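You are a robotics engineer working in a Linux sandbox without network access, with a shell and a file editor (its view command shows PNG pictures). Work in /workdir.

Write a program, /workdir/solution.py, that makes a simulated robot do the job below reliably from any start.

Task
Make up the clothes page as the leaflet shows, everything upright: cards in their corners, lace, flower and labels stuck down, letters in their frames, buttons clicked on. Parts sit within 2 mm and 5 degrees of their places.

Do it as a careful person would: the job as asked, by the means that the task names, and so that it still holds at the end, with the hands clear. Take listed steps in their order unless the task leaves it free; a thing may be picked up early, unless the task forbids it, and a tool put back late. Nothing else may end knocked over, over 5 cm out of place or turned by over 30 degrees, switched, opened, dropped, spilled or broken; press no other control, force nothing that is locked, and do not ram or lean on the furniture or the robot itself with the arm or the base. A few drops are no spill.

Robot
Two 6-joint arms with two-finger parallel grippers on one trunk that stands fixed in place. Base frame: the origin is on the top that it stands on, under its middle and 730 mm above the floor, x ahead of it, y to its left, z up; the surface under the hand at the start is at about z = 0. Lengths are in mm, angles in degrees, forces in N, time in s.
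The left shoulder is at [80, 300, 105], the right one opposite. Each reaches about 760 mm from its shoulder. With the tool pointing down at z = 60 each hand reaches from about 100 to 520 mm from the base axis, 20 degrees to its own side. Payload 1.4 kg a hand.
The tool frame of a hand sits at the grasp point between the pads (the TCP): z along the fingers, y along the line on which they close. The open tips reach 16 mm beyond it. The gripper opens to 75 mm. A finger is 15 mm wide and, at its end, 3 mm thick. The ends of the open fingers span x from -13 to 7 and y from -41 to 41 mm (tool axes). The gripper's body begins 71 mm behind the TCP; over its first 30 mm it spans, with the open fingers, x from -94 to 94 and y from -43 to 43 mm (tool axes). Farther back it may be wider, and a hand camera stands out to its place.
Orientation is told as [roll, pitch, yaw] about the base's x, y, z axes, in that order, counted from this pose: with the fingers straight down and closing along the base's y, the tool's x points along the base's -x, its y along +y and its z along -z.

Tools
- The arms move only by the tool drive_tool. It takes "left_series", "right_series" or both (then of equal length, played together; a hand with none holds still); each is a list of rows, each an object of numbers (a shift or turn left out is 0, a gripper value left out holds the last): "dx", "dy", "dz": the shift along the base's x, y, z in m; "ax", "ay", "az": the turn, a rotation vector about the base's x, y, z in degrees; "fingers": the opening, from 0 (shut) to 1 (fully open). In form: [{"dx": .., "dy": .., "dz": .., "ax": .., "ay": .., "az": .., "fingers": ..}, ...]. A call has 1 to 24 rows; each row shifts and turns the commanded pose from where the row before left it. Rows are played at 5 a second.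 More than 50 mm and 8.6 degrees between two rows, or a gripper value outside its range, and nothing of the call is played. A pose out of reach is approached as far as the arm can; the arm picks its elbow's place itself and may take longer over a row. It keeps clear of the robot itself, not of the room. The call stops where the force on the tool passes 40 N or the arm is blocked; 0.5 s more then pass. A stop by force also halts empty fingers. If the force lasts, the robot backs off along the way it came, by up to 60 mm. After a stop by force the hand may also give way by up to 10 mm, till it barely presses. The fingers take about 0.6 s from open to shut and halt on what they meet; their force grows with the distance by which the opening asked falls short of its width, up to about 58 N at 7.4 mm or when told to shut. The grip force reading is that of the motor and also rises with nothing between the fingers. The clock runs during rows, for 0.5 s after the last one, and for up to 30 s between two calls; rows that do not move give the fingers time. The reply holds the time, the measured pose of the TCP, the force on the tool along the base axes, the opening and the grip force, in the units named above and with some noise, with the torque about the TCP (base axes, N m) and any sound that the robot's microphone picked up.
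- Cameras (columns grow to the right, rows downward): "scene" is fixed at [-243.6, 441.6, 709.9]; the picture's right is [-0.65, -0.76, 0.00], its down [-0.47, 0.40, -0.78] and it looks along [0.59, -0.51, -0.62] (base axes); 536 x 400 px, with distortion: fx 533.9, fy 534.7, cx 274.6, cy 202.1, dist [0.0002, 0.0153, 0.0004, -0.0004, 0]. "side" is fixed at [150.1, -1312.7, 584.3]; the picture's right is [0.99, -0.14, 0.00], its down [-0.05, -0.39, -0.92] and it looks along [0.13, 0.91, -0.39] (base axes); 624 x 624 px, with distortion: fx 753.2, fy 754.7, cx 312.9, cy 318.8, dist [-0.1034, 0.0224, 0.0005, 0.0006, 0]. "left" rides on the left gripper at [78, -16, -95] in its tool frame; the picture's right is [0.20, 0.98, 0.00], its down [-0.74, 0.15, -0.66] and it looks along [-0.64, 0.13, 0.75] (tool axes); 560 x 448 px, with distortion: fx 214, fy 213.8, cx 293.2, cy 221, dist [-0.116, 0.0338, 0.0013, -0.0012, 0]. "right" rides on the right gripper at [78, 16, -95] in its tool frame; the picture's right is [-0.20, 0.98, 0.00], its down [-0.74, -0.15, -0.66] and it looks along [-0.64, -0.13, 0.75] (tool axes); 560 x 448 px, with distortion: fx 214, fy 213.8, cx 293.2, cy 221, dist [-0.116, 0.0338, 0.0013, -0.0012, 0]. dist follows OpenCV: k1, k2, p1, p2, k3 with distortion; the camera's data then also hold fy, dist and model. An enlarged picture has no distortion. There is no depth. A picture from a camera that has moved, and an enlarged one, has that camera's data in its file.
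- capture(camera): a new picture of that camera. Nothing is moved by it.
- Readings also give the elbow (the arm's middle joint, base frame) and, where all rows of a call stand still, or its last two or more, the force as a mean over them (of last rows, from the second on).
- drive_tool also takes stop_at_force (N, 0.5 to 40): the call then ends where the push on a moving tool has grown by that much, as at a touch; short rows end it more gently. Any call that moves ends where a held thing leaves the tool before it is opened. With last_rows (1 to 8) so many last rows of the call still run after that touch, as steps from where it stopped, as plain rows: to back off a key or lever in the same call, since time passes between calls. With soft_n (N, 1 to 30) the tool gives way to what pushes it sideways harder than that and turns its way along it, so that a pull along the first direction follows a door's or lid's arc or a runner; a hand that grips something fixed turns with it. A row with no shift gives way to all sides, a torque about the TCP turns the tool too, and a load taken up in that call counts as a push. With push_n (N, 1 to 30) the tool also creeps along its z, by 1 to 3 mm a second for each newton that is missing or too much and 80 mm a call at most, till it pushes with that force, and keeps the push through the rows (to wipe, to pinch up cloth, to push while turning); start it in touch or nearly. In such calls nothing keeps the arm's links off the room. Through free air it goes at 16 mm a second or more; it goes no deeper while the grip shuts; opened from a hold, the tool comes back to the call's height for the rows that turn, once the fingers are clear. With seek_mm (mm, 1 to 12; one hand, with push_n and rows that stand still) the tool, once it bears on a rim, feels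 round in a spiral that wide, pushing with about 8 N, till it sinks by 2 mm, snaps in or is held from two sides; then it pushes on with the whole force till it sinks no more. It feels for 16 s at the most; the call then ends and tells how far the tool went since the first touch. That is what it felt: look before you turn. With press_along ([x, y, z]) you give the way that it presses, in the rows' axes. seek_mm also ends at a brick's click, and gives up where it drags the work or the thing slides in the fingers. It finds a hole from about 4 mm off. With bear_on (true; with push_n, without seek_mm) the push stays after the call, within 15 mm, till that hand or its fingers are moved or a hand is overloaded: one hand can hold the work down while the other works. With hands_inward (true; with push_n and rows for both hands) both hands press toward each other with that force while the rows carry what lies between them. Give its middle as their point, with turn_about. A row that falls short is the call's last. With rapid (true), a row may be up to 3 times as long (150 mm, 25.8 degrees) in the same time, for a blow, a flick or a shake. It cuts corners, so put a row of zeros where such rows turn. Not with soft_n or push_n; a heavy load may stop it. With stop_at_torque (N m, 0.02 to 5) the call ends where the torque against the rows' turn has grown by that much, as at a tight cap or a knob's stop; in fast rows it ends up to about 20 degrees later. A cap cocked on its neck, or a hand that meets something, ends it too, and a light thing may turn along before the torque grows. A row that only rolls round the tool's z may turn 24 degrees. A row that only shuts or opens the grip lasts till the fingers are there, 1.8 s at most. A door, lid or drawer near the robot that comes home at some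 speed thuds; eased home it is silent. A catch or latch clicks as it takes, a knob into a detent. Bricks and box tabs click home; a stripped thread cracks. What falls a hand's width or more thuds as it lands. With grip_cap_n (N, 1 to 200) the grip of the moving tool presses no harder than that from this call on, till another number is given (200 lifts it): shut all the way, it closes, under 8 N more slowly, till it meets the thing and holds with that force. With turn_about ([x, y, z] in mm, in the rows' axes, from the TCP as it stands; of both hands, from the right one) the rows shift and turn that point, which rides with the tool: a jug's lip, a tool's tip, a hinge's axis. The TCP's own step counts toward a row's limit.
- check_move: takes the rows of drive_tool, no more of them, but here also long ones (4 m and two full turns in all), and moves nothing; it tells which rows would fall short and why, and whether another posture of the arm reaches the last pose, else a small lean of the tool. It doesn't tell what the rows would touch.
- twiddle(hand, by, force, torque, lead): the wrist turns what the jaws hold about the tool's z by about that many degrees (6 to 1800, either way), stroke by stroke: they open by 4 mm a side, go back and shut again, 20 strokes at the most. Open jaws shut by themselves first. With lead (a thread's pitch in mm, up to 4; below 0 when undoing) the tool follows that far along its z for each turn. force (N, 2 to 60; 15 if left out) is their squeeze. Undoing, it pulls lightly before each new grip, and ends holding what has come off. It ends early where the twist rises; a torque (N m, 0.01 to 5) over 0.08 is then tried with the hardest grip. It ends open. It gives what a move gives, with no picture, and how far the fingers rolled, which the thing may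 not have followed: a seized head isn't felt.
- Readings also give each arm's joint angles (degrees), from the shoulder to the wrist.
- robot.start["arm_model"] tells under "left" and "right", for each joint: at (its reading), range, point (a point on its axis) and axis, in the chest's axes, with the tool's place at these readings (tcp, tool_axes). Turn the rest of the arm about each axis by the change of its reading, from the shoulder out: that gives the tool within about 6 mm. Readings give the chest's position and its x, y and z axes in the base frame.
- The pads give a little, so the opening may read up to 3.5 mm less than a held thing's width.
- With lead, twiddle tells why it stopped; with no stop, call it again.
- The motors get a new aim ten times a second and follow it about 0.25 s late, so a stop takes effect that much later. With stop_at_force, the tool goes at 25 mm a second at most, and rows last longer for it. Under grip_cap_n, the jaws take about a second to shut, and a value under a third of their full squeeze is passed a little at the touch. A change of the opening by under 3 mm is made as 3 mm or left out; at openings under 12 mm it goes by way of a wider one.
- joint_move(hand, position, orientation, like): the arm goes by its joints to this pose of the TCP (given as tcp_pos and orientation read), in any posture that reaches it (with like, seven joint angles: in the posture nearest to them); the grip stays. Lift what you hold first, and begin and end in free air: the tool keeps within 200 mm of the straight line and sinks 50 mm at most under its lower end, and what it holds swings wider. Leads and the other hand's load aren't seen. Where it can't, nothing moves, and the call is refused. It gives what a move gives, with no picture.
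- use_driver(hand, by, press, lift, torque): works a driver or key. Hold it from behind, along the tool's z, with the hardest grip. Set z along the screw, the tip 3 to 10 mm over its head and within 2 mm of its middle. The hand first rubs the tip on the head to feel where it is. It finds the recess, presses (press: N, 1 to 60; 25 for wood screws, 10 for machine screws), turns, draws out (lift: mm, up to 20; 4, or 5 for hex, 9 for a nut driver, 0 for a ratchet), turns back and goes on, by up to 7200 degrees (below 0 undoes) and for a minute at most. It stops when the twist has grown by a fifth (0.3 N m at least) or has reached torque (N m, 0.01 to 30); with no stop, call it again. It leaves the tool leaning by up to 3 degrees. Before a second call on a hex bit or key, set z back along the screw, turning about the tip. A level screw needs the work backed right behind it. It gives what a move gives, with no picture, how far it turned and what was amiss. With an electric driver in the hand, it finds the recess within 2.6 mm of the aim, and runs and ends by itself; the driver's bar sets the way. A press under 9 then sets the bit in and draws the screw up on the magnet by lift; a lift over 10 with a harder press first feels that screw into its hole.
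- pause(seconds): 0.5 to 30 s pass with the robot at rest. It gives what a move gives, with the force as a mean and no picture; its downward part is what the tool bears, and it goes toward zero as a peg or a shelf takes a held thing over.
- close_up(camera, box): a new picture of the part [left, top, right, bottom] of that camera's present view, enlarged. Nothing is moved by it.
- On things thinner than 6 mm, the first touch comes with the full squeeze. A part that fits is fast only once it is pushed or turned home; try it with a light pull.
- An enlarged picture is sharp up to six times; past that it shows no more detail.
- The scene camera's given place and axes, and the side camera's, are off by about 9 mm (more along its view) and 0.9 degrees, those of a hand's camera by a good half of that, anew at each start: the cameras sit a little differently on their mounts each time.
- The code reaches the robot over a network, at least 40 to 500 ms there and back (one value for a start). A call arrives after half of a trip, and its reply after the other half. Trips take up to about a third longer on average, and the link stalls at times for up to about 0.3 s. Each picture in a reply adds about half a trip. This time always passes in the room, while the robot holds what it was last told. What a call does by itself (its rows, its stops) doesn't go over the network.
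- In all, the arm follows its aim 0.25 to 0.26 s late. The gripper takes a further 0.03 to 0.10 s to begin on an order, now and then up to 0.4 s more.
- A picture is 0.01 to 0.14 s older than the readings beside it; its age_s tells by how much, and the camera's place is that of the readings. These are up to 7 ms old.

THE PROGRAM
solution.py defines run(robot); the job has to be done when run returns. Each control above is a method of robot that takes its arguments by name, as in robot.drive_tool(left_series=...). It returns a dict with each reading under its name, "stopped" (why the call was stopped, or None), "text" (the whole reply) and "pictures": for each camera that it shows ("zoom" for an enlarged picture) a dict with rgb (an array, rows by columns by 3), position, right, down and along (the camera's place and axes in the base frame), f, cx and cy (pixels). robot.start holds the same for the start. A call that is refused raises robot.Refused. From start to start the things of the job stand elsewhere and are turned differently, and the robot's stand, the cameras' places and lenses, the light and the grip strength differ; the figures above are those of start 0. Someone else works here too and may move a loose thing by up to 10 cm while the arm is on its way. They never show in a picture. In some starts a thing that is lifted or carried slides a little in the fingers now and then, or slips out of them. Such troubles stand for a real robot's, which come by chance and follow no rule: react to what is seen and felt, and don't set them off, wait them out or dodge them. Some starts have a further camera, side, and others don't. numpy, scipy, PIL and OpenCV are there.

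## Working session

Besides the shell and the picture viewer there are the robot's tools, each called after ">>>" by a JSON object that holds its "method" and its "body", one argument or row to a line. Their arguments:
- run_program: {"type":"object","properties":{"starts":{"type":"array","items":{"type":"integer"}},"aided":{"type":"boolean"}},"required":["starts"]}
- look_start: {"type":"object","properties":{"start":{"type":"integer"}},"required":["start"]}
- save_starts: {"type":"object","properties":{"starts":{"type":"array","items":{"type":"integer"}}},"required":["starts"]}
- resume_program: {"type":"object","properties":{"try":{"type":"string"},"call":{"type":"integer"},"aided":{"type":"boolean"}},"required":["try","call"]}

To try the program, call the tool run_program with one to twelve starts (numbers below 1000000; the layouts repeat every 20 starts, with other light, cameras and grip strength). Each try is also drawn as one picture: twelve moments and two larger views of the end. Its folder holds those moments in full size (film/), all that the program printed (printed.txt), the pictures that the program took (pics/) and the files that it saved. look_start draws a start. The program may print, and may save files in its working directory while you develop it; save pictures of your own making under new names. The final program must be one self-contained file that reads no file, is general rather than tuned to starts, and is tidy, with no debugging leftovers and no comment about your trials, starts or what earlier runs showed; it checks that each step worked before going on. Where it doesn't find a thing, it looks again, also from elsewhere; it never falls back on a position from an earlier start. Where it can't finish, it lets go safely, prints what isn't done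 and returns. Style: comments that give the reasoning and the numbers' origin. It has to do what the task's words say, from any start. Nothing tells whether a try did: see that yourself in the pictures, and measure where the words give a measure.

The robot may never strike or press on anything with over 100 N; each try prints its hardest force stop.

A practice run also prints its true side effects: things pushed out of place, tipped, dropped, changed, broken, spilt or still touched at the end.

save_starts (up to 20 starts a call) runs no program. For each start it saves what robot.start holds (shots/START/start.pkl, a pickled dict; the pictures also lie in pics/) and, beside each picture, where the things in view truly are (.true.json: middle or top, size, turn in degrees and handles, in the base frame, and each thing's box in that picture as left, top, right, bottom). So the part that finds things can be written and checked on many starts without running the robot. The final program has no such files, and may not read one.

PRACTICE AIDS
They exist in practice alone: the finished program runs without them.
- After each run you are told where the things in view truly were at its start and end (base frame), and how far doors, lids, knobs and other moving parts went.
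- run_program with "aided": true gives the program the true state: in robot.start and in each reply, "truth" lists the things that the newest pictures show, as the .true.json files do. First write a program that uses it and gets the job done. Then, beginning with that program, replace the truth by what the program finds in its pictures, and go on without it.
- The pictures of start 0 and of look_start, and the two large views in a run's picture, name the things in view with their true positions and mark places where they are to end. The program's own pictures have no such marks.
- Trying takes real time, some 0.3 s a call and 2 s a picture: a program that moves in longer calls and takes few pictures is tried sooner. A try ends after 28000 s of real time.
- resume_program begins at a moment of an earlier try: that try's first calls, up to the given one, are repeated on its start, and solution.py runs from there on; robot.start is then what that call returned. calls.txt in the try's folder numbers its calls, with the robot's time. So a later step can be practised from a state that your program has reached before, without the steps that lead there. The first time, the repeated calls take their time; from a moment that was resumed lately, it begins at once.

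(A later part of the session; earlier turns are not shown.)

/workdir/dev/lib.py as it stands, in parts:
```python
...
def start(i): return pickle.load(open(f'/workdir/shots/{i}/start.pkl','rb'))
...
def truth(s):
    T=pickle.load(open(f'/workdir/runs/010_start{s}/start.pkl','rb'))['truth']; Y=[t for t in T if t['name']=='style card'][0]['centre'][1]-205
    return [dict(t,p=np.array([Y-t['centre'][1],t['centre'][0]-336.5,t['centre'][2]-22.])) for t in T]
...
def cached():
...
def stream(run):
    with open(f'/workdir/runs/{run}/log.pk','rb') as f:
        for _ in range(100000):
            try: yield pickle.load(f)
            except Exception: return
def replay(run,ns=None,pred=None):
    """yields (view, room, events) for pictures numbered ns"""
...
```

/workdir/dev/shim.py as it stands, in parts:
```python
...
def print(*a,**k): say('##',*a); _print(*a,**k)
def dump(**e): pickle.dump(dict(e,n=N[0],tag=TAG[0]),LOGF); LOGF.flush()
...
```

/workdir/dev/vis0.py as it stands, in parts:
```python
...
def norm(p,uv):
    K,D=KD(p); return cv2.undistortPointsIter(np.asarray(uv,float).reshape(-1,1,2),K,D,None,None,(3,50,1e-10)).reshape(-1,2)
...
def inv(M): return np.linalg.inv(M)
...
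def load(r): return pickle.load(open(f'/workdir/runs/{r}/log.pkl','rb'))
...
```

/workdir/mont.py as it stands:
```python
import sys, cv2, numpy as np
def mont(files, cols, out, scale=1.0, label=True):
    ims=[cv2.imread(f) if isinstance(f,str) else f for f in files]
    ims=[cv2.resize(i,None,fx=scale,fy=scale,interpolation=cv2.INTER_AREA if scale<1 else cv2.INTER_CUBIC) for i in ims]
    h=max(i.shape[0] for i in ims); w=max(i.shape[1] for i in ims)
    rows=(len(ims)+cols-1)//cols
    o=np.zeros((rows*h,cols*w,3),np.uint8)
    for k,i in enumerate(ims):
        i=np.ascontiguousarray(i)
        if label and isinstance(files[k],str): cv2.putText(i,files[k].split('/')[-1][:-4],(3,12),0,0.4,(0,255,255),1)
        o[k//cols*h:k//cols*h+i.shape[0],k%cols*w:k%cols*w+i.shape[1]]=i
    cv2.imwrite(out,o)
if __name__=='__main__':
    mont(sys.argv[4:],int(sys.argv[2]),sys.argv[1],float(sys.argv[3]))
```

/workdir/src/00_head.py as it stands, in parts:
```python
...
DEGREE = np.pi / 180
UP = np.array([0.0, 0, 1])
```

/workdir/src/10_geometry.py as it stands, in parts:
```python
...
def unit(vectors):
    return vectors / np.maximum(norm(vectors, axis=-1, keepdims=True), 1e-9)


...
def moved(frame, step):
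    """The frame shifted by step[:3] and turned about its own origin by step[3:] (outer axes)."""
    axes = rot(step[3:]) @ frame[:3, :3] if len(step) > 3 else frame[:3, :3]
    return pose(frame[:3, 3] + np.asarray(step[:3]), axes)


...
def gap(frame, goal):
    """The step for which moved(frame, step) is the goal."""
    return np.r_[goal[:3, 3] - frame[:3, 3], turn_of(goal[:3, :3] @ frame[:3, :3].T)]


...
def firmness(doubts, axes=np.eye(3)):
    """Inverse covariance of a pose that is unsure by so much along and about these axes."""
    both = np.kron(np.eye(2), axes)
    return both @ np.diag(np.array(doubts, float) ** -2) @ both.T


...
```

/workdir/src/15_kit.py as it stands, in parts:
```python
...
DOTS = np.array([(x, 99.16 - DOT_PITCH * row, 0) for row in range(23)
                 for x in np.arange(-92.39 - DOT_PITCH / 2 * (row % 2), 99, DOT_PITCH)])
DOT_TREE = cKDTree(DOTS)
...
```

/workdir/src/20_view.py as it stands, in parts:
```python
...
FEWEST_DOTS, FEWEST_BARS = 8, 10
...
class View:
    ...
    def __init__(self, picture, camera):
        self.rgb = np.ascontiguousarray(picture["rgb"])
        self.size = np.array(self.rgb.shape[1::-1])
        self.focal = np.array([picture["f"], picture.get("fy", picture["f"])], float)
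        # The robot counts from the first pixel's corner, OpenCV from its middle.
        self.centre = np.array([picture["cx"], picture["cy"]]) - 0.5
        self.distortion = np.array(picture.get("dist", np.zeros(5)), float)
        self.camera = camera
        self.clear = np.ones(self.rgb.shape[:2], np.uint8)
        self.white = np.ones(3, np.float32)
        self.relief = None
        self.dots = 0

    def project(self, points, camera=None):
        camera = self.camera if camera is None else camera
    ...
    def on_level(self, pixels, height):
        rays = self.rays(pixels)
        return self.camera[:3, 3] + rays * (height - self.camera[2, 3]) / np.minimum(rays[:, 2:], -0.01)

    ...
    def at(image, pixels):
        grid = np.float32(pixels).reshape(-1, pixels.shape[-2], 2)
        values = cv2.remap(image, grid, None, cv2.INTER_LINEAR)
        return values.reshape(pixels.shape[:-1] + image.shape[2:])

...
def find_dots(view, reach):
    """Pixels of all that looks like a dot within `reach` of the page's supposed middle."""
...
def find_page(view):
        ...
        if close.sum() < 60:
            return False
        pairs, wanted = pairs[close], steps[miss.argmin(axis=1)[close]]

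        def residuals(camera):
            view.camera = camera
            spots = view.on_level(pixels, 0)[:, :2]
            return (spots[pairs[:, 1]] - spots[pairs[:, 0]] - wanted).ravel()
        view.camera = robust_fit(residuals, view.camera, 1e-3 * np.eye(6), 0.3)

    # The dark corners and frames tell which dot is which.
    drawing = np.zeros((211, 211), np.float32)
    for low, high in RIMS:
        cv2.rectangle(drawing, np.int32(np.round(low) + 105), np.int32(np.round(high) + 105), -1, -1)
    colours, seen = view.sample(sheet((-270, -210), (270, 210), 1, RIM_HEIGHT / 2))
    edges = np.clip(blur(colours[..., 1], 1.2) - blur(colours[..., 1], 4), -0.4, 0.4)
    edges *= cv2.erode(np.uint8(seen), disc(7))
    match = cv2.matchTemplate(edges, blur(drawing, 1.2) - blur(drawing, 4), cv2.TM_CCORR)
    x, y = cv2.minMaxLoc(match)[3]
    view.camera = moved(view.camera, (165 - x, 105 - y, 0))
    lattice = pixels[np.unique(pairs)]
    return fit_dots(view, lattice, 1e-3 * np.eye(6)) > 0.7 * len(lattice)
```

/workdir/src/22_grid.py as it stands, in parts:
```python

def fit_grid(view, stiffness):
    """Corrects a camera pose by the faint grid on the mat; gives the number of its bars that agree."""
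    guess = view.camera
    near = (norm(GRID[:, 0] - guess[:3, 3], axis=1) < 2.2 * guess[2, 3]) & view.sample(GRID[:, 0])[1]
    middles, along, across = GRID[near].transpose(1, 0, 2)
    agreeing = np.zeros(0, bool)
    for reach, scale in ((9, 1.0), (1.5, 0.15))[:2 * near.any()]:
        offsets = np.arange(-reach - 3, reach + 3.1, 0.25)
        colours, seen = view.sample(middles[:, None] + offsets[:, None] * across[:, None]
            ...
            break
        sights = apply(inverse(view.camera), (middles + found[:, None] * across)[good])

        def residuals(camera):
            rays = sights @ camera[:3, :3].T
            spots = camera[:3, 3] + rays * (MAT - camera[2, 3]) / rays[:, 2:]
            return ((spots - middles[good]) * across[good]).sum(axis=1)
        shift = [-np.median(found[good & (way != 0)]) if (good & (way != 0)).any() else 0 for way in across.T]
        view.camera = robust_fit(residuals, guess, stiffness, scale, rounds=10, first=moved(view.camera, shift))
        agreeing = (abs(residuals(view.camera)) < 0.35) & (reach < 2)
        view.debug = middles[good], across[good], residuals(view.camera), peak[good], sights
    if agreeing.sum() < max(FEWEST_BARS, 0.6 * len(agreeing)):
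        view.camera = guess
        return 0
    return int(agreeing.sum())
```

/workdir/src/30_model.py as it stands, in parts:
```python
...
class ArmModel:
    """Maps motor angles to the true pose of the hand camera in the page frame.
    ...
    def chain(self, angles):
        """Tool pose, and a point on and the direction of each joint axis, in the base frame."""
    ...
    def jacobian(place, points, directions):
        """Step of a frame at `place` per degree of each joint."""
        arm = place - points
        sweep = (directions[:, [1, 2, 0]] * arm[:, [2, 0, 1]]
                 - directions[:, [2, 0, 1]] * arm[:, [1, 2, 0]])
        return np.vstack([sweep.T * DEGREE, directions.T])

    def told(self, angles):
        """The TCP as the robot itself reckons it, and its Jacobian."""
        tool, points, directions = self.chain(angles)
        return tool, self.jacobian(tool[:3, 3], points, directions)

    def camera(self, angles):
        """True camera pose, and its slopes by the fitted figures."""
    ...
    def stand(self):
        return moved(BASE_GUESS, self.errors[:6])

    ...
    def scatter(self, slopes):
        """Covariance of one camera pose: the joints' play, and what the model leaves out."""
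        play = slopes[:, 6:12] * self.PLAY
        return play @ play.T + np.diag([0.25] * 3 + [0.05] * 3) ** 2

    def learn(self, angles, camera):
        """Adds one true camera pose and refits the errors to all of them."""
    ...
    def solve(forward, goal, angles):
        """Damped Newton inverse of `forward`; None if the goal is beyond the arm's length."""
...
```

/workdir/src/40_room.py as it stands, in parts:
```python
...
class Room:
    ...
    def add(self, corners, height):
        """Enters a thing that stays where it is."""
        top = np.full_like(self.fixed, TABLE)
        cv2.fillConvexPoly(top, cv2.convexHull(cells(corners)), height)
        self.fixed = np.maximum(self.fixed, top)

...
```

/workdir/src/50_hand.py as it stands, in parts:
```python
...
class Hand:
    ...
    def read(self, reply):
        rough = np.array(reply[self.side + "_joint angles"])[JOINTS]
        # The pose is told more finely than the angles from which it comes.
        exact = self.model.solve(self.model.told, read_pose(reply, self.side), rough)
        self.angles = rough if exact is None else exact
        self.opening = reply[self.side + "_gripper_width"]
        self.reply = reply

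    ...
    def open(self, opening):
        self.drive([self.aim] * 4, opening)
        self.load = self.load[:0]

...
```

```bash
cd /workdir; cat > /tmp/c.py <<'E'
exec(open('/workdir/dev/lib.py').read())
np.set_printoptions(precision=1)
for run in ('011_start0','011_start5'):
    S=pickle.load(open(f'runs/{run}/start.pkl','rb')); Mo={s:ArmModel(S,s) for s in ('left','right')}
    print(Mo['left'].low,Mo['left'].high)
    ev=[e for e in stream(run) if e['kind'] in('aim','pic')]
    c=0
    for i,e in enumerate(ev):
        if e['kind']=='aim' and abs(e['q']-e['aim']).max()>2.8 and e['tag'][0][:6]!='button':
            m=Mo[e['side']]; prev=[p for p in ev[:i] if p['side']==e['side']][-1]
            print(e['n'],e['side'][0],'from',prev['aim'],'to',e['aim'],e['q']-e['aim'],'cart',gap(m.told(e['aim'])[0],m.told(e['q'])[0]))
            c+=1
            if c>9: break
E
python /tmp/c.py; python - <<'E'
exec(open('/workdir/dev/lib.py').read())
for e in stream('011_start5'):
    if e['kind']=='move' and e['n'] in (457,): print(e['reply'])
E
```

```text
[-148.  -88.    2.  -88.    2. -118.] [173. 118. 175.  88. 178. 118.]
272 r from [10.  36.5 58.8 81.1 90.6 70.4] to [ 28.5  50.5  39.7  83.8  81.  104.1] [ 0.1  1.4 -3.2 -3.4  0.3  0.1] cart [20.  10.6  6.4  2.2 -4.7 -0. ]
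298 r from [64.6 25.6 74.9 75.5 91.2 65. ] to [15.  46.7 36.6 83.3 93.2 15.3] [ 0.5  0.4 -0.5 -3.2 -0.3  0.9] cart [13.7  9.3  0.2  1.4 -3.1 -0.3]
308 r from [-40.4  -9.7 116.1  70.7  90.6 -40. ] to [-16.7  48.6  34.1  84.4  92.8  13.7] [-0.3  1.1 -1.2 -4.6 -0.4  0. ] cart [21.9 -8.2 -1.4 -1.  -4.7 -0.2]
309 r from [-16.7  48.6  34.1  84.4  92.8  13.7] to [ 32.6  -1.  106.   71.2  90.8  93.1] [ 1.2 -1.3  2.   0.7 -4.3  0.9] cart [-20.2   8.2  -0.2   2.8   3.6   0.5]
348 r from [64.6 25.6 74.9 75.5 91.2 65. ] to [15.  46.7 36.6 83.3 93.2 15.3] [ 0.   0.6 -1.3 -3.1 -0.7  0.6] cart [15.6  7.   2.6  1.8 -3.5 -0.4]
358 r from [-40.4  -9.7 116.1  70.7  90.6 -40. ] to [-16.7  48.6  34.1  84.4  92.8  13.7] [-0.1 -0.1 -1.5 -4.8 -0.7 -0.1] cart [23.5 -5.6  9.8 -1.2 -6.3  0.2]
359 r from [-16.7  48.6  34.1  84.4  92.8  13.7] to [ 32.6  -1.  106.   71.2  90.8  93.1] [-0.1 -1.3  4.4 -1.1 -6.2 -0.4] cart [-22.3   6.3  -9.    4.1   5.    0.6]
372 r from [10.  36.5 58.8 81.1 90.6 70.4] to [ 28.5  50.5  39.7  83.8  81.  104.1] [-0.1 -1.2  1.4 -2.8  0.6 -0.2] cart [ 7.7  1.3  4.6  0.8 -2.6  0. ]
398 r from [64.6 25.6 74.9 75.5 91.2 65. ] to [15.  46.7 36.6 83.3 93.2 15.3] [ 0.2 -0.1 -0.4 -3.2 -0.8  0.6] cart [13.2  8.4  4.3  1.9 -3.5 -0.1]
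401 l from [-45.1 -15.4 109.8  68.1  91.5  -2.3] to [ 33.7  45.5  34.6  78.4 102.   30. ] [ 0.1  2.2 -3.1  1.4 -0.2  0.1] cart [ 2.1 -3.2 -4.4  0.1  0.5 -0.1]
[-148.  -88.    2.  -88.    2. -118.] [173. 118. 175.  88. 178. 118.]
457 l from [  2.8 -21.3 124.9  77.3  91.2 -63.8] to [ 48.5  41.8  38.6  82.8 102.6  25.5] [-0.2  1.6 -4.2  2.3 -0.3 -0.2] cart [ 2.1 -0.5  5.3 -0.3 -0.  -0.1]
516 l from [-45.8 -16.  111.3  71.5  91.1  -7.1] to [-2.9 37.1 54.6 79.3 90.6 -9.2] [ 0.2 -1.3  2.8 -1.8  0.5  1. ] cart [-2.2 -0.6 -2.6  0.4 -0.4  0.9]
575 l from [ 38.7  43.8  61.3  72.6  87.3 -57.3] to [ 39.1  44.   53.2  79.8  87.8 -56.7] [ 0.2 -0.7  3.  -2.5 -0.   0.1] cart [-1.3 -0.9 -7.5 -0.2 -0.2 -0.1]
645 l from [67.5 50.2 51.9 58.4 93.4 -0.5] to [67.8 52.1 41.4 67.1 94.  -0. ] [ 0.1 -1.3  3.3 -2.4  0.1  0. ] cart [-1.2  0.1 -4.3 -0.3 -0.2 -0.1]
661 l from [67.5 50.3 47.8 62.8 93.1 -1.2] to [67.8 53.6 34.6 72.9 93.8 -0.8] [ 0.  -1.6  3.9 -2.7  0.   0. ] cart [-0.3 -0.  -3.4 -0.4 -0.2  0. ]
1139 r from [ 28.9  41.6  68.2  74.1  79.5 -57.1] to [ 28.9  42.5  68.8  74.1  79.4 -57.1] [-0.2 -3.   0.6 -0.8  0.6  0.1] cart [ 5.1 -0.6 17.3  1.  -3.1 -0.2]
1196 r from [ 29.2  40.8  69.4  73.1  80.4 -57.4] to [ 29.2  41.7  69.9  73.1  80.2 -57.4] [-0.3 -2.9  1.  -1.1  0.7 -0.3] cart [ 5.4 -1.6 15.2  0.9 -3.   0.1]
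1217 l from [ 22.   -5.2 119.5  65.2  81.2 -95.7] to [ 41.6  49.1  44.1  80.4  84.1 -54.5] [-0.1 -2.   4.1 -2.8  0.1  0. ] cart [-0.7  1.8 -2.  -0.4 -0.6  0.1]
{'stopped': None, 't': 806.1, 'left_tcp_pos': [379.4, -32.8, 165.3], 'left_orientation': [3.6, -20.6, -21.8], 'left_force': [-0.8, 0.2, 0.1], 'left_mean force': [-1.3, 1.46, -0.89], 'left_moment': [-0.03, 0.0, 0.0], 'left_gripper_width': 12.6, 'left_gripper_force': 0.0, 'left_joint angles': [48.3, 43.4, 0.0, 34.5, 85.0, 102.3, 25.3], 'left_elbow': [193.9, 150.1, 297.0], 'right_tcp_pos': [188.4, -427.4, 144.7], 'right_orientation': [0.8, -5.8, -48.6], 'right_force': [0.2, -0.3, -0.7], 'right_mean force': [0.4, 0.29, -0.52], 'right_moment': [0.01, 0.01, -0.02], 'right_gripper_width': 11.5, 'right_gripper_force': 0.1, 'right_joint angles': [-45.9, -15.6, 0.0, 112.7, 76.9, 89.5, 2.7], 'right_elbow': [24.9, -264.0, 359.0], "left joints allow a turn about the tool's z of": [150.0, -90.0], 'chest position': [-0.1, -0.0, 105.1], 'chest axes': [[1.0, 0.0, 0.0], [0.0, 1.0, 0.0], [0.0, 0.0, 1.0]], 'truth': [{'name': 'outfit card', 'centre': [363.0, 38.0, 25.0], 'size': [76.0, 57.0, 5.0], 'yaw': -90.0, 'tilt': 0, 'foot_top_z': [22.0, 27.0]}, {'name': 'floral card', 'centre': [364.0, -48.0, 25.0], 'size': [76.0, 57.0, 5.0], 'yaw': -90.0, 'tilt': 0, 'foot_top_z': [22.0, 27.0]}, {'name': 'style card', 'centre': [283.0, 38.0, 25.0], 'size': [76.0, 57.0, 5.0], 'yaw': -90.0, 'tilt': 0, 'foot_top_z': [22.0, 27.0]}, {'name': 'brands card', 'centre': [283.0, -46.0, 26.0], 'size': [76.0, 57.0, 5.0], 'yaw': -89.0, 'tilt': 2, 'foot_top_z': [22.0, 30.0]}, {'name': 'lace trim', 'centre': [257.0, 289.0, 27.0], 'size': [74.0, 20.0, 4.0], 'yaw': -90.0, 'tilt': 0, 'foot_top_z': [25.0, 29.0]}, {'name': 'peach flower', 'centre': [258.0, 175.0, 33.0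], 'size': [27.0, 27.0, 16.0], 'yaw': -90.0, 'tilt': 0, 'foot_top_z': [25.0, 42.0]}, {'name': 'clothing label', 'centre': [338.0, -280.0, 28.0], 'size': [40.0, 13.0, 6.0], 'yaw': -90.0, 'tilt': 0, 'foot_top_z': [25.0, 31.0]}, {'name': 'clothing label', 'centre': [338.0, -365.0, 28.0], 'size': [40.0, 13.0, 6.0], 'yaw': -90.0, 'tilt': 0, 'foot_top_z': [25.0, 31.0]}, {'name': 'clothing label', 'centre': [338.0, -195.0, 28.0], 'size': [40.0, 13.0, 6.0], 'yaw': -90.0, 'tilt': 0, 'foot_top_z': [25.0, 31.0]}, {'name': 'letter tile', 'centre': [505.0, -250.0, 24.0], 'size': [18.0, 18.0, 12.0], 'yaw': 127.0, 'tilt': 0, 'foot_top_z': [18.0, 30.0]}, {'name': 'letter tile', 'centre': [488.0, -343.0, 24.0], 'size': [18.0, 18.0, 12.0], 'yaw': -94.0, 'tilt': 0, 'foot_top_z': [18.0, 30.0]}, {'name': 'letter tile', 'centre': [411.0, -388.0, 24.0], 'size': [18.0, 18.0, 12.0], 'yaw': 109.0, 'tilt': 0, 'foot_top_z': [18.0, 30.0]}, {'name': 'letter tile', 'centre': [369.0, -198.0, 24.0], 'size': [18.0, 18.0, 12.0], 'yaw': -146.0, 'tilt': 0, 'foot_top_z': [18.0, 30.0]}, {'name': 'letter tile', 'centre': [437.0, -266.0, 24.0], 'size': [18.0, 18.0, 12.0], 'yaw': -100.0, 'tilt': 0, 'foot_top_z': [18.0, 30.0]}, {'name': 'letter tile', 'centre': [408.0, -197.0, 24.0], 'size': [18.0, 18.0, 12.0], 'yaw': -106.0, 'tilt': 0, 'foot_top_z': [18.0, 30.0]}, {'name': 'letter tile', 'centre': [451.0, -403.0, 24.0], 'size': [18.0, 18.0, 12.0], 'yaw': -150.0, 'tilt': 0, 'foot_top_z': [18.0, 30.0]}]}
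```

```bash
cd /workdir; cat > /tmp/c.py <<'E'
exec(open('/workdir/dev/lib.py').read())
np.set_printoptions(precision=2)
for run in ('011_start0','011_start5'):
    S=pickle.load(open(f'runs/{run}/start.pkl','rb')); Mo={s:ArmModel(S,s) for s in ('left','right')}
    ev=[e for e in stream(run) if e['kind']=='aim' and e['n']<130]
    for s,m in Mo.items():
        E=[e for e in ev if e['side']==s and e['tag']==('ready',)]
        A=[];B=[]
        for p,e in zip(E,E[1:]):
            T,J=m.told(e['aim']); d=np.clip((e['aim']-p['aim'])/3,-1,1)
            A.append(np.c_[np.linalg.inv(J),np.diag(d)]); B.append(e['q']-e['aim'])
        x=np.linalg.lstsq(np.vstack(A),np.concatenate(B),rcond=None)[0]
        print(run,s,len(E),S[s+'_tcp_pos'],S[s+'_orientation'],x[:6],x[6:],(np.array(B)-np.array(A)@x).std(0))
Z=np.array([[*start(i)[s+'_tcp_pos'],*start(i)[s+'_orientation']] for i in range(20) for s in ('left',)]); print(Z.mean(0),Z.std(0))
E
python /tmp/c.py; grep -n "MOVE brands" runs/011_start*/log.txt;  ./lg 011_start5 215 262 | grep -A22 "MOVE brands"; ./lg 011_start0 215 272 | grep -A22 "MOVE brands"
```

```text
011_start0 left 19 [396.8, 295.7, 115.0] [-0.4, 0.4, 0.0] [-0.39 -0.32 -0.13  0.14  0.06 -0.02] [-0.28 -0.71 -0.56 -0.5  -0.47 -0.34] [0.13 0.24 0.36 0.55 0.15 0.15]
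011_start0 right 18 [397.2, -295.2, 123.3] [0.4, 0.9, 0.0] [-0.    0.34 -0.95 -0.1   0.17 -0.05] [-0.3  -0.64 -0.51 -0.34 -0.39 -0.36] [0.12 0.28 0.33 0.25 0.14 0.18]
011_start5 left 19 [396.4, 295.4, 130.0] [-0.5, 0.5, -0.1] [ 0.09 -0.56  0.12 -0.01  0.07  0.07] [-0.27 -0.65 -0.47 -0.27 -0.38 -0.41] [0.12 0.23 0.31 0.21 0.13 0.14]
011_start5 right 18 [399.0, -296.2, 128.1] [0.3, 0.9, -0.2] [ 0.03 -0.1  -0.57  0.    0.17  0.07] [-0.26 -0.56 -0.52 -0.37 -0.51 -0.37] [0.1  0.18 0.25 0.32 0.13 0.18]
[396.82 295.51 121.46  -0.41   0.37   0.03] [0.72 0.23 4.63 0.08 0.17 0.06]
runs/011_start0/log.txt:215: 230  MOVE brands card left tilt 5 5 idx 1 3 8 0 slack 6.0 6.0 final
runs/011_start5/log.txt:157: 180  MOVE brands card left tilt 5 5 idx 1 3 8 0 slack 6.0 6.0 final
 230 MOVE brands card left tilt 5 5 idx 1 3 8 0 slack 6.0 6.0 final
 233 track [2 -1.6 0 0 0 0]
 235 shut 56.6 12.2
 239 watch [-2.1 0.2 42.6 0.1 0.7 -0.1] dots 28
 241 watch [-0.2 -0.7 8.9 0 0.4 -0.2] dots 20
 243 watch [0.7 0.2 9 0.5 -0.5 0.1] dots 20
 245 watch [-0.5 0.2 4.6 0.5 -0.3 0.1] dots 25
 247 watch [1.2 0.2 7.3 0.4 -0.6 -0.1] dots 19
 248 lower 11.3 F [-0.96, 0.15, 2.55] at [27.8 -54.5 0.6]
 249 press 3 F [-0.77, -0.33, 5.82] at [27.7 -54.7 0]
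 250 press -2 F [-1.39, 1.73, 0.67] at [27.5 -54.3 0.7]
 251 watch [-0.3 0 0.5 -0.5 0.1 0] dots 24
 256 id brands card [29.4 -55.3 3.6] 8 -> None True dots 47
 258 id brands card [29.4 -55.3 3.6] 50 -> None True dots 66
```

```bash
cd /workdir; ./lg 011_start5 180 215; cat > /tmp/c.py <<'E'
exec(open('/workdir/dev/lib.py').read())
for run in ('011_start0','011_start5'):
  last={}
  for e in stream(run):
    T=e.get('truth') if e['kind']=='pic' else e['reply'].get('truth') if e['kind']=='move' else None
    for t in T or []:
        if 'card' in t['name'] and t['centre'][2]<32 and abs(t['centre'][1])<200 and t['name'][0] in 'b':
            s=(t['centre'],t['yaw'],t['tilt'],t['foot_top_z'])
            if last.get(t['name'])!=s: print(run,e['n'],t['name'],s)
            last[t['name']]=s
    if e['n']>470: break
E
python /tmp/c.py; ./show 011_start5 197 199 201 203 204 205 206 207 208 011_start0 256 258 w=500 c=3
```

```text
 180 id brands card [-330.1 120.5 5.7] 8 -> [-333.6 118.2 5.5 0 0 0.1] True dots 0
 180 MOVE brands card left tilt 5 5 idx 1 3 8 0 slack 6.0 6.0 final
 184 track [3.7 0.8 0.1 0 -0.3 -0.2]
 187 shut 56.6 13.7
 188 track [-0.1 1.3 0.2 0.1 -0.3 -0.5]
 191 watch [-0.2 2.6 41 -0.1 -0.4 -0.9] dots 31
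 193 watch [1.8 1.4 12.3 0.1 0 -0.2] dots 17
 195 watch [-0.7 0.9 2.1 0 0.1 0.1] dots 18
 197 watch [1.1 0.5 5 0 -0.4 -0.2] dots 24
 199 watch [0.4 0.9 5 0.4 -0.1 0] dots 19
 201 watch [0.9 0.1 6.2 0.1 -0.5 0.4] dots 22
 202 lower 10.2 F [-1.45, 0.87, 2.23] at [28.3 -54.9 0.7]
 203 press 3 F [-1.43, 0.97, 4.57] at [28.4 -55.1 0.4]
 204 press -2 F [-0.14, 0.09, 1.25] at [28.3 -54.8 1]
 205 watch [-0.3 0.4 1.2 -0.3 0.1 0.2] dots 18
 210 id brands card [28.5 -54.5 3.6] 8 -> None True dots 55
 212 id brands card [28.5 -54.5 3.6] 50 -> None True dots 72
011_start0 244 brands card ([283.0, -98.0, 31.0], -90.0, 1, [28.0, 34.0])
011_start0 248 brands card ([283.0, -98.0, 27.0], -90.0, 0, [24.0, 29.0])
011_start0 250 brands card ([283.0, -98.0, 27.0], -90.0, 0, [24.0, 30.0])
011_start0 252 brands card ([282.0, -98.0, 25.0], -90.0, 0, [22.0, 27.0])
011_start5 194 brands card ([283.0, -46.0, 30.0], -89.0, 2, [26.0, 33.0])
011_start5 202 brands card ([283.0, -46.0, 29.0], -89.0, 1, [25.0, 32.0])
011_start5 203 brands card ([283.0, -46.0, 28.0], -89.0, 2, [25.0, 32.0])
011_start5 204 brands card ([283.0, -46.0, 29.0], -89.0, 2, [25.0, 32.0])
011_start5 206 brands card ([283.0, -46.0, 26.0], -89.0, 2, [22.0, 30.0])
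```

View /workdir/v/a.png

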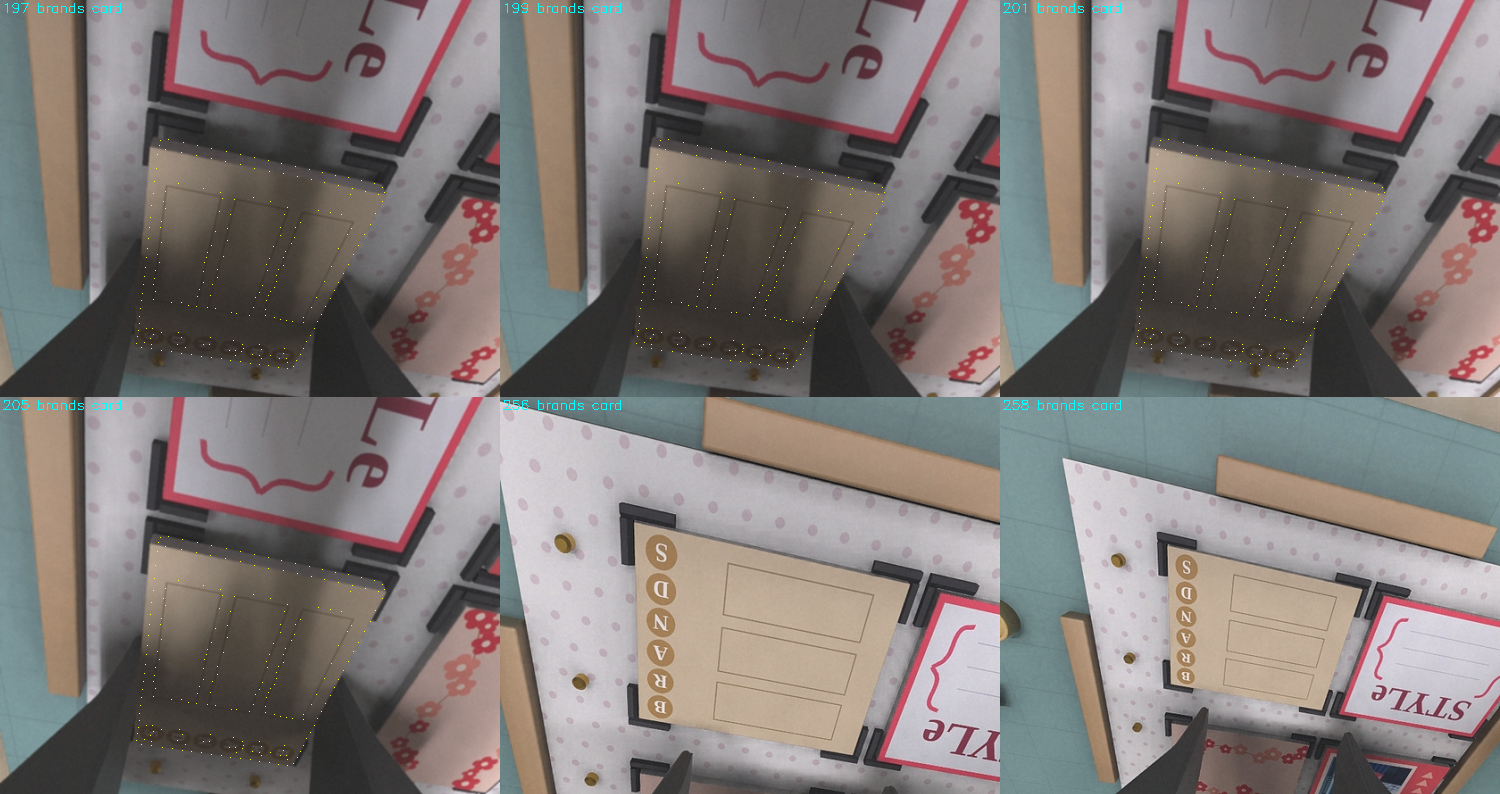

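```bash
cd /workdir
git init -q . 2>/dev/null; cat > .gitignore <<'E'
runs
shots
pics
v
start0
__pycache__
*.pkl
E
git add -A >/dev/null 2>&1; git -c user.name=a -c user.email=a@b commit -qm "run 011" ; git log --oneline | head -3
cat > dev/ed.py <<'E'
def sub(f,*pairs):
    import glob
    f,=glob.glob(f'/workdir/src/{f}*.py') if f[0].isdigit() else [f]
    s=open(f).read()
    for a,b in zip(pairs[::2],pairs[1::2]):
        if '…' in a:
            x,y=a.split('…'); assert s.count(x)==1,(x,s.count(x)); i=s.index(x); j=s.index(y,i+len(x)) if y else len(s)
            s=s[:i]+b+s[j:]
        else:
            assert s.count(a)==1,(a,s.count(a)); s=s.replace(a,b)
    open(f,'w').write(s)
E
python - <<'E'
exec(open('/workdir/dev/ed.py').read())
sub('10','def robust_fit(…','''def linearised(residuals, frame, scale):
    """How firmly residuals fix a pose (an inverse covariance), and how they pull at it.
    Those beyond `scale` fade out (Cauchy weights)."""
    now = residuals(frame)
    slopes = np.array([residuals(moved(frame, step)) - now for step in 0.01 * np.eye(6)]) / 0.01
    weighted = slopes / (scale ** 2 + now ** 2)
    return weighted @ slopes.T, -weighted @ now


def robust_fit(residuals, start, stiffness, scale, rounds=6, first=None):
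    """Gauss-Newton fit of a pose, which `stiffness`, an inverse covariance, ties to `start`."""
    step = np.zeros(6) if first is None else gap(start, first)
    for _ in range(rounds):
        firm, pull = linearised(residuals, moved(start, step), scale)
        change = np.linalg.solve(firm + stiffness, pull - stiffness @ step)
        step += change
        if np.abs(change).max() < 0.01:
            break
    return moved(start, step)
''')
sub('20','''        self.relief = None
        self.dots = 0
''','''        self.relief = None
        self.ties = 1e-3 * np.eye(6)      # how firmly the camera's pose is known
        self.dots = self.bars = 0
''',
'def fit_dots(…def find_page','''def fit_dots(view, pixels):
    """Corrects a camera pose that is within 4 mm or so; gives the number of dots that agree."""
    if len(pixels) < FEWEST_DOTS:
        return 0
    guess = view.camera
    # The page lies loose between its stops.
    ties = np.linalg.inv(np.linalg.inv(view.ties) + np.diag([0.5, 0.5, 0, 0, 0, 0.15]) ** 2)
    seen = view.on_level(pixels, 0)
    offsets = DOTS[DOT_TREE.query(seen)[1]] - seen
    votes = (norm(offsets[:, None] - offsets, axis=2) < 0.7).sum(axis=1)
    view.camera = moved(guess, offsets[votes.argmax()])

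    def residuals(camera):
        return (view.project(DOTS[nearest], camera) - pixels)[distance < limit].ravel()
    for limit in (1.5, 0.7):
        distance, nearest = DOT_TREE.query(view.on_level(pixels, 0))
        view.camera = robust_fit(residuals, guess, ties, 0.3, rounds=10, first=view.camera)
    agreeing = int((DOT_TREE.query(view.on_level(pixels, 0))[0] < 0.25).sum())
    if agreeing < FEWEST_DOTS:
        view.camera = guess
        return 0
    view.ties = ties + linearised(residuals, view.camera, 0.5)[0]
    return agreeing


''',
'view.camera, 1e-3 * np.eye(6), 0.3)','view.camera, view.ties, 0.3)',
'fit_dots(view, lattice, 1e-3 * np.eye(6))','fit_dots(view, lattice)')
sub('22','def fit_grid(view, stiffness):','def fit_grid(view):','guess, stiffness, scale','guess, view.ties, scale',
'''        view.debug = middles[good], across[good], residuals(view.camera), peak[good], sights
''','',
'''    return int(agreeing.sum())''','''    view.ties = view.ties + linearised(residuals, view.camera, 0.25)[0]
    return int(agreeing.sum())''')
E
cat > /tmp/m.py <<'E'
# sightings of all first pictures
exec(open('/workdir/dev/lib.py').read())
D={}
for run in ('011_start0','011_start5'):
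    S=pickle.load(open(f'runs/{run}/start.pkl','rb'))
    out=[]; last=None
    for v,room,ev in replay(run,pred=lambda c,e:c['n']<1400):
        e=v.e
        if last is not None and abs(e['q']-last).max()<8: continue
        last=e['q']; v.ties=firmness([5,5,3,1,1,1]); b=fit_grid(v) if v.white[0]>2 else 0; d=fit_dots(v,find_dots(v,104))
        if b>=20 or d>30: out.append((e['side'],e['n'],e['q'],v.camera,np.linalg.inv(v.ties),b,d,v.distortion.any()))
    D[run]=out; print(run,len(out))
for s,V,T in cached():
    out=[]; last=None
    for v in V:
        e=v.e
        if last is not None and abs(e['q']-last).max()<8: continue
        last=e['q']; v.ties=firmness([5,5,3,1,1,1]); b=fit_grid(v); d=fit_dots(v,find_dots(v,104))
        if b>=20 or d>30: out.append((e['side'],0,e['q'],v.camera,np.linalg.inv(v.ties),b,d,v.distortion.any()))
    D[f'010_start{s}']=out; print(s,len(out))
pickle.dump(D,open('/tmp/sight.pkl','wb'))
E
time python /tmp/m.py
```

```text
011_start0 360
011_start5 223
1 39
2 40
6 36
7 39
9 39
12 38
14 40
16 40
18 39bash: git: command not found
bash: git: command not found

real	2m18.902s
user	2m10.232s
sys	0m8.610s
```

```bash
cd /workdir; rm -f .gitignore; cat > /tmp/m2.py <<'E'
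exec(open('/workdir/dev/lib.py').read())
D=pickle.load(open('/tmp/sight.pkl','rb'))
def extra(m,q,sl):
    tool,P,Dr=m.chain(q); R=m.stand()[:3,:3]; J=sl[:,6:12]; Z=np.zeros(3)
    lev=m.jacobian(P[3]+1.0*(P[5]-P[3]),P,Dr)[2]
    c={'upper':np.r_[R@unit(P[2]-P[1]),Z],'fore':np.r_[R@unit(P[3]-P[2]),Z],'last':np.r_[R@unit(P[4]-P[3]),Z],'side':np.r_[R@Dr[1],Z],'first':np.r_[R@np.cross(Dr[1],UP),Z],
       'sag2':J[:,1]*lev[1]*.1,'sag3':J[:,2]*lev[2]*.1}
    for k in range(6): c[f'gain{k}']=J[:,k]*(q[k]-m.at[k])/100
    return c
res=collections.defaultdict(list); vals=collections.defaultdict(list)
for run,out in D.items():
    S=pickle.load(open(f'runs/{run}/start.pkl','rb'))
    for side in ('left','right'):
        m=ArmModel(S,side); O=[o for o in out if o[0]==side and o[1]<800 and (o[6]>30 or o[5]>=25)]
        for o in O[:40]: m.learn(o[2],o[3])
        rows=[]
        for o in O:
            c,sl=m.camera(o[2]); rows.append((gap(c,o[3]),sl,extra(m,o[2],sl),np.linalg.inv(m.scatter(sl)+o[4]),c))
        for names in [()]+[(k,) for k in rows[0][2]]+[('upper','fore','last','side','first'),('sag2','sag3'),tuple(f'gain{k}' for k in range(6)),tuple(rows[0][2])]:
            dd=np.r_[m.DOUBT,[2]*len(names)]; K=np.diag(dd**-2.); p=-np.r_[m.errors,[0]*len(names)]/dd**2
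            A=[np.column_stack([sl]+[x[n] for n in names]) for _,sl,x,_,_ in rows]
            for a,(r,_,_,W,_) in zip(A,rows): K+=a.T@W@a; p+=a.T@W@r
            vals[names].append(np.linalg.solve(K,p)[20:])
            for a,(r,_,_,W,c) in list(zip(A,rows))[:40]:
                e=r-a@np.linalg.solve(K-a.T@W@a,p-a.T@W@r); e[:3]+=np.cross(e[3:]*DEGREE,(c@m.fingertips)[:3,3]-c[:3,3]); res[names].append(e)
for k,v in res.items(): print(str(k)[:40].ljust(40),np.percentile(np.abs(v),68,axis=0),np.percentile(np.abs(v),98,axis=0)[:3],np.mean(vals[k],0)[:6],np.std(vals[k],0)[:6])
E
python /tmp/m2.py
```

```text
()                                       [0.84 0.85 0.43 0.12 0.14 0.16] [2.13 1.87 1.52] [] []
('upper',)                               [0.86 0.84 0.44 0.12 0.13 0.16] [2.14 1.8  1.52] [0.07] [0.6]
('fore',)                                [0.86 0.78 0.37 0.11 0.14 0.16] [2.05 1.79 1.18] [-0.8] [0.57]
('last',)                                [0.85 0.69 0.4  0.11 0.13 0.16] [2.12 1.69 1.36] [-1.58] [1.12]
('side',)                                [0.87 0.84 0.44 0.12 0.13 0.16] [2.12 1.88 1.52] [0.04] [0.62]
('first',)                               [0.88 0.77 0.36 0.11 0.13 0.16] [2.01 1.78 1.51] [-1.15] [0.69]
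('sag2',)                                [0.86 0.84 0.36 0.12 0.13 0.16] [2.05 1.82 1.35] [-0.51] [0.28]
('sag3',)                                [0.85 0.85 0.44 0.12 0.13 0.16] [2.11 1.87 1.46] [-0.68] [0.67]
('gain0',)                               [0.86 0.82 0.42 0.12 0.13 0.18] [2.07 1.76 1.46] [-0.12] [0.13]
('gain1',)                               [0.86 0.83 0.36 0.12 0.13 0.16] [2.06 1.82 1.33] [0.4] [0.19]
('gain2',)                               [0.85 0.77 0.38 0.12 0.14 0.16] [2.14 1.79 1.25] [-0.26] [0.12]
('gain3',)                               [0.85 0.81 0.42 0.12 0.13 0.16] [2.14 1.91 1.52] [0.09] [0.49]
('gain4',)                               [0.88 0.89 0.43 0.12 0.12 0.16] [2.1  1.86 1.52] [-1.14] [0.27]
('gain5',)                               [0.86 0.85 0.43 0.12 0.13 0.16] [2.12 1.81 1.49] [-0.07] [0.03]
('upper', 'fore', 'last', 'side', 'first [0.87 0.71 0.36 0.12 0.13 0.16] [2.07 1.55 1.41] [ 0.06 -0.41 -1.13  0.08 -0.21] [0.58 0.96 1.32 0.73 1.49]
('sag2', 'sag3')                         [0.86 0.84 0.37 0.12 0.13 0.16] [2.03 1.78 1.35] [-0.51 -0.16] [0.29 0.71]
('gain0', 'gain1', 'gain2', 'gain3', 'ga [0.93 0.86 0.35 0.11 0.12 0.18] [2.03 1.72 1.29] [-0.07  0.28 -0.09 -0.06 -1.15 -0.06] [0.11 0.32 0.24 0.63 0.27 0.03]
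('upper', 'fore', 'last', 'side', 'first [0.94 0.81 0.37 0.11 0.12 0.17] [2.   1.57 1.37] [-0.55 -0.33 -0.95  0.06  0.29 -0.21] [1.55 1.13 1.62 0.71 1.93 0.65]
```

```bash
cd /workdir; cat > /tmp/c.py <<'E'
exec(open('/workdir/dev/lib.py').read())
np.set_printoptions(precision=1)
for run in ('011_start0','011_start5'):
    seen=set()
    for e in stream(run):
        if e['kind']=='move': F=e['reply'].get(e['side']+'_force')
        if e['kind']=='pic' and e['aim'][3]>81 and e['n']<(308 if run[-1]=='0' else 457) and tuple(e['aim']) not in seen:
            seen.add(tuple(e['aim'])); print(e['n'],e['side'][0],e['aim'],e['q']-e['aim'],e['errors'][6:12],F)
E
python /tmp/c.py
```

```text
26 l [47.9 31.3 66.1 82.6 90.  37.9] [-0.1 -0.6  0.6 -0.6 -0.2 -0.2] [0. 0. 0. 0. 0. 0.] [-0.2, 0.6, -0.6]
36 l [ 59.3  42.3  57.9  83.   96.7 -33.3] [-0.2 -0.5  0.2 -0.1 -0.5 -0.4] [-0.5 -0.7  0.9  3.9 -2.8  1.4] [0.1, 1.1, 0.5]
42 l [ 59.9  34.7  64.9  83.8 110.6 113.3] [-0.4 -0.5  0.4 -0.2 -0.5 -0.4] [-0.5 -0.5  0.5  3.8 -2.9  1.5] [-0.9, 1.3, -0.7]
69 l [ 3.4 43.2 39.1 84.1 91.6  1.1] [-0.1 -0.8  0.8 -2.5 -0.  -0.2] [-0.4 -0.6  0.4  3.9 -2.9  1.6] [-3.0, 0.0, -2.1]
113 l [18.8 51.9 42.7 81.4 91.2 16.3] [ 0.4 -0.3 -0.3 -0.2  0.4 -0.1] [-0.4 -0.6  0.4  3.9 -2.9  1.6] [-2.0, 0.8, -0.2]
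260 l [57.1 33.8 60.  81.1 91.8 99.6] [-0.4  1.3 -1.5  0.7 -0.2 -0.4] [-0.4 -0.6  0.4  3.9 -2.9  1.6] [1.0, -1.3, 0.0]
269 r [70.2 38.1 55.6 82.4 91.3 10.7] [-0.3 -0.5  0.5 -0.3  0.   0.6] [-0.3 -1.   0.6  3.6 -1.3 -1.1] [-0.2, -1.1, 0.0]
271 r [10.  36.5 58.8 81.1 90.6 70.4] [ 0.5  0.1 -0.5  0.2  0.4 -0.1] [-0.3 -1.   0.6  3.6 -1.3 -1.1] [-0.1, 0.2, -0.3]
273 r [ 28.5  50.5  39.7  83.8  81.  104.1] [ 0.1  1.4 -3.2 -3.4  0.3  0.1] [-0.3 -1.   0.6  3.6 -1.3 -1.1] [-0.6, 1.1, -0.9]
279 r [ -5.9  41.5  50.8  84.2  90.6 -80.5] [-0.1  0.1 -0.6 -1.1 -0.   0.8] [-0.3 -1.   0.6  3.6 -1.3 -1.1] [-2.0, 0.3, -0.4]
288 l [56.4 38.3 52.8 84.  91.8 83.9] [-0.5  0.8 -1.7  0.9 -0.2 -0.4] [-0.4 -0.6  0.4  3.9 -2.9  1.6] [-1.0, 1.2, -0.6]
295 r [47.7 39.1 53.9 83.  91.  78.1] [-0.4 -0.4  0.2 -0.3 -0.2 -0.3] [-0.3 -1.   0.6  3.6 -1.3 -1.1] [-0.5, -1.2, -0.9]
299 r [15.  46.7 36.6 83.3 93.2 15.3] [ 0.5  0.4 -0.5 -3.2 -0.3  0.9] [-0.3 -1.   0.6  3.6 -1.3 -1.1] [-2.5, -0.7, -1.8]
5 r [41.2 27.2 75.8 83.4 89.7 44.4] [-0.1 -0.3  0.3 -0.1  0.1 -0.3] [ 0.9 -1.1 -1.4 -3.6  0.5 -0.8] [-0.3, -0.7, 0.2]
13 r [ 45.5  27.3  83.1  83.1  97.3 -40.9] [-0.3 -0.8  0.7 -0.4 -0.4 -0.4] [ 0.3 -0.5 -2.1 -4.6 -0.3 -3.2] [-0.9, -2.1, -1.0]
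19 r [ 46.6  23.7  83.3  83.3 109.7 105.5] [-0.2 -0.9  0.9 -0.6 -0.4 -0.6] [ 0.3 -1.2 -0.2 -6.1 -0.6 -3.2] [-0.9, -2.0, -1.0]
26 l [47.9 31.3 66.2 82.5 90.  37.9] [-0.1 -0.6  0.4 -0.3 -0.1 -0.6] [0. 0. 0. 0. 0. 0.] [-0.6, 0.8, -0.5]
36 l [ 53.8  36.8  68.9  82.4  97.7 -42.5] [-0.1 -0.6  0.3 -0.1 -0.3 -0.3] [-0.  -0.5 -0.1 -0.2 -2.   6.2] [-0.3, 2.1, -0.5]
42 l [ 53.2  29.8  73.6  82.9 110.8 102.4] [-0.2 -0.5  0.3 -0.1 -0.3 -0.3] [-0.1 -0.8 -0.2 -0.1 -2.3  6.2] [0.1, 1.1, -0.1]
48 l [ 27.8  42.7  35.4  84.4 100.5  20.1] [ 0.3  0.3 -1.1  0.6 -0.4  0.5] [-0.1 -0.8 -0.3 -0.  -2.3  6.2] [-1.8, 1.5, -0.2]
51 l [29.2 21.4 77.4 81.7 91.5 22.6] [-0.3  0.8 -0.4  0.1  0.3 -0. ] [-0.1 -0.8 -0.3 -0.  -2.3  6.2] [0.7, -0.6, 0.4]
65 l [-3.  35.2 52.9 82.8 90.6 -9.3] [-0.3 -0.8  0.7 -0.3  0.3 -0.3] [-0.1 -0.8 -0.3 -0.  -2.3  6.2] [-1.5, 0.2, -1.6]
75 r [22.3 15.5 80.8 81.1 93.5 25.2] [ 0.2  0.8 -0.6 -0.8  0.5  0.2] [ 0.3 -1.2 -0.4 -6.  -0.6 -3.2] [0.9, 0.5, -0.7]
77 r [ 33.9  -6.8 108.7  84.5  89.9  37. ] [-0.2  0.6 -0.5 -0.3  0.5 -0.3] [ 0.3 -1.2 -0.4 -6.  -0.6 -3.2] [0.7, 1.6, -0.1]
83 r [-28.4 -15.1 112.1  81.8  84.5 -24.8] [ 0.6  0.5 -0.4  0.1  0.6  0.8] [ 0.3 -1.2 -0.4 -6.  -0.6 -3.2] [0.5, -0.2, 1.3]
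92 r [-9.2 34.2 51.6 81.6 86.2 -5.2] [-0.2 -0.2 -0.2  1.1 -0.1 -0.3] [ 0.3 -1.2 -0.4 -6.  -0.6 -3.2] [-1.3, -0.5, -1.0]
219 r [ 30.1 -17.  121.3  82.2  89.9  93.1] [-0.5  0.4 -0.4 -0.8 -0.2 -0.6] [ 0.3 -1.2 -0.4 -6.  -0.6 -3.2] [0.4, -0.8, -0.3]
227 r [19.6 44.2 38.5 84.2 86.2 -6.4] [ 0.  -0.7 -0.7  0.1  0.1  0.1] [ 0.3 -1.2 -0.4 -6.  -0.6 -3.2] [0.4, 0.3, -0.2]
230 l [ 18.1  34.6  62.6  83.5  91.3 101.5] [ 0.  -0.5 -0.1 -0.1 -0.2 -0.2] [-0.1 -0.8 -0.3 -0.  -2.3  6.2] [-1.9, 0.6, 0.0]
233 r [-23.   16.7  89.1  81.7  89.3  40.1] [-0.2 -0.7  0.9 -0.2 -0.4 -0.4] [ 0.3 -1.2 -0.4 -6.  -0.6 -3.2] [-0.9, 0.4, -1.2]
237 r [ -6.6  35.1  54.4  81.7 101.6  40.1] [-0.2 -0.4 -0.2  0.  -0.5 -0.2] [ 0.3 -1.2 -0.4 -6.  -0.6 -3.2] [1.4, 0.0, 0.4]
244 l [-6.8 39.4 50.9 84.8 99.1 46.3] [ 0.6 -0.2 -0.5  0.6 -0.2  0.1] [-0.1 -0.8 -0.3 -0.  -2.3  6.2] [-1.9, -0.3, -0.9]
246 l [49.6 31.4 65.1 83.7 91.8 73.1] [-0.2  1.5 -1.8  1.1  0.2 -0.3] [-0.1 -0.8 -0.3 -0.  -2.3  6.2] [1.2, -2.0, 0.5]
249 r [21.1 22.3 80.4 83.9 89.7 24.2] [-0.1 -0.7  0.9 -0.4 -0.4 -0.5] [ 0.3 -1.2 -0.4 -6.  -0.6 -3.2] [-0.1, -0.7, -0.3]
259 r [21.  41.8 42.6 83.5 96.7 23.2] [ 0.  -0.3 -0.7  0.5 -0.3 -0.2] [ 0.3 -1.2 -0.4 -6.  -0.6 -3.2] [2.5, 0.0, 0.7]
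265 r [-15.4  22.2  81.6  83.5  89.3 -12.3] [ 0.1 -0.2  0.3  0.  -0.3  0.4] [ 0.3 -1.2 -0.4 -6.  -0.6 -3.2] [-1.4, -0.3, -1.2]
310 l [49.6 31.5 65.2 83.5 91.8 73.1] [-0.2  1.6 -1.9  0.9  0.1 -0.3] [-0.1 -0.8 -0.3 -0.  -2.3  6.2] [0.4, -1.4, 0.5]
428 r [28.8 28.4 74.5 83.5 89.8 91.8] [-0.1  1.1 -0.8 -0.3 -0.2 -0.6] [ 0.3 -1.2 -0.4 -6.  -0.6 -3.2] [1.0, 0.5, 0.5]
439 l [ 64.3  33.7  63.1  83.3  92.1 102.7] [-0.5  1.6 -1.6  0.6 -0.4 -0.6] [-0.1 -0.8 -0.3 -0.  -2.3  6.2] [1.6, -0.8, 1.0]
```

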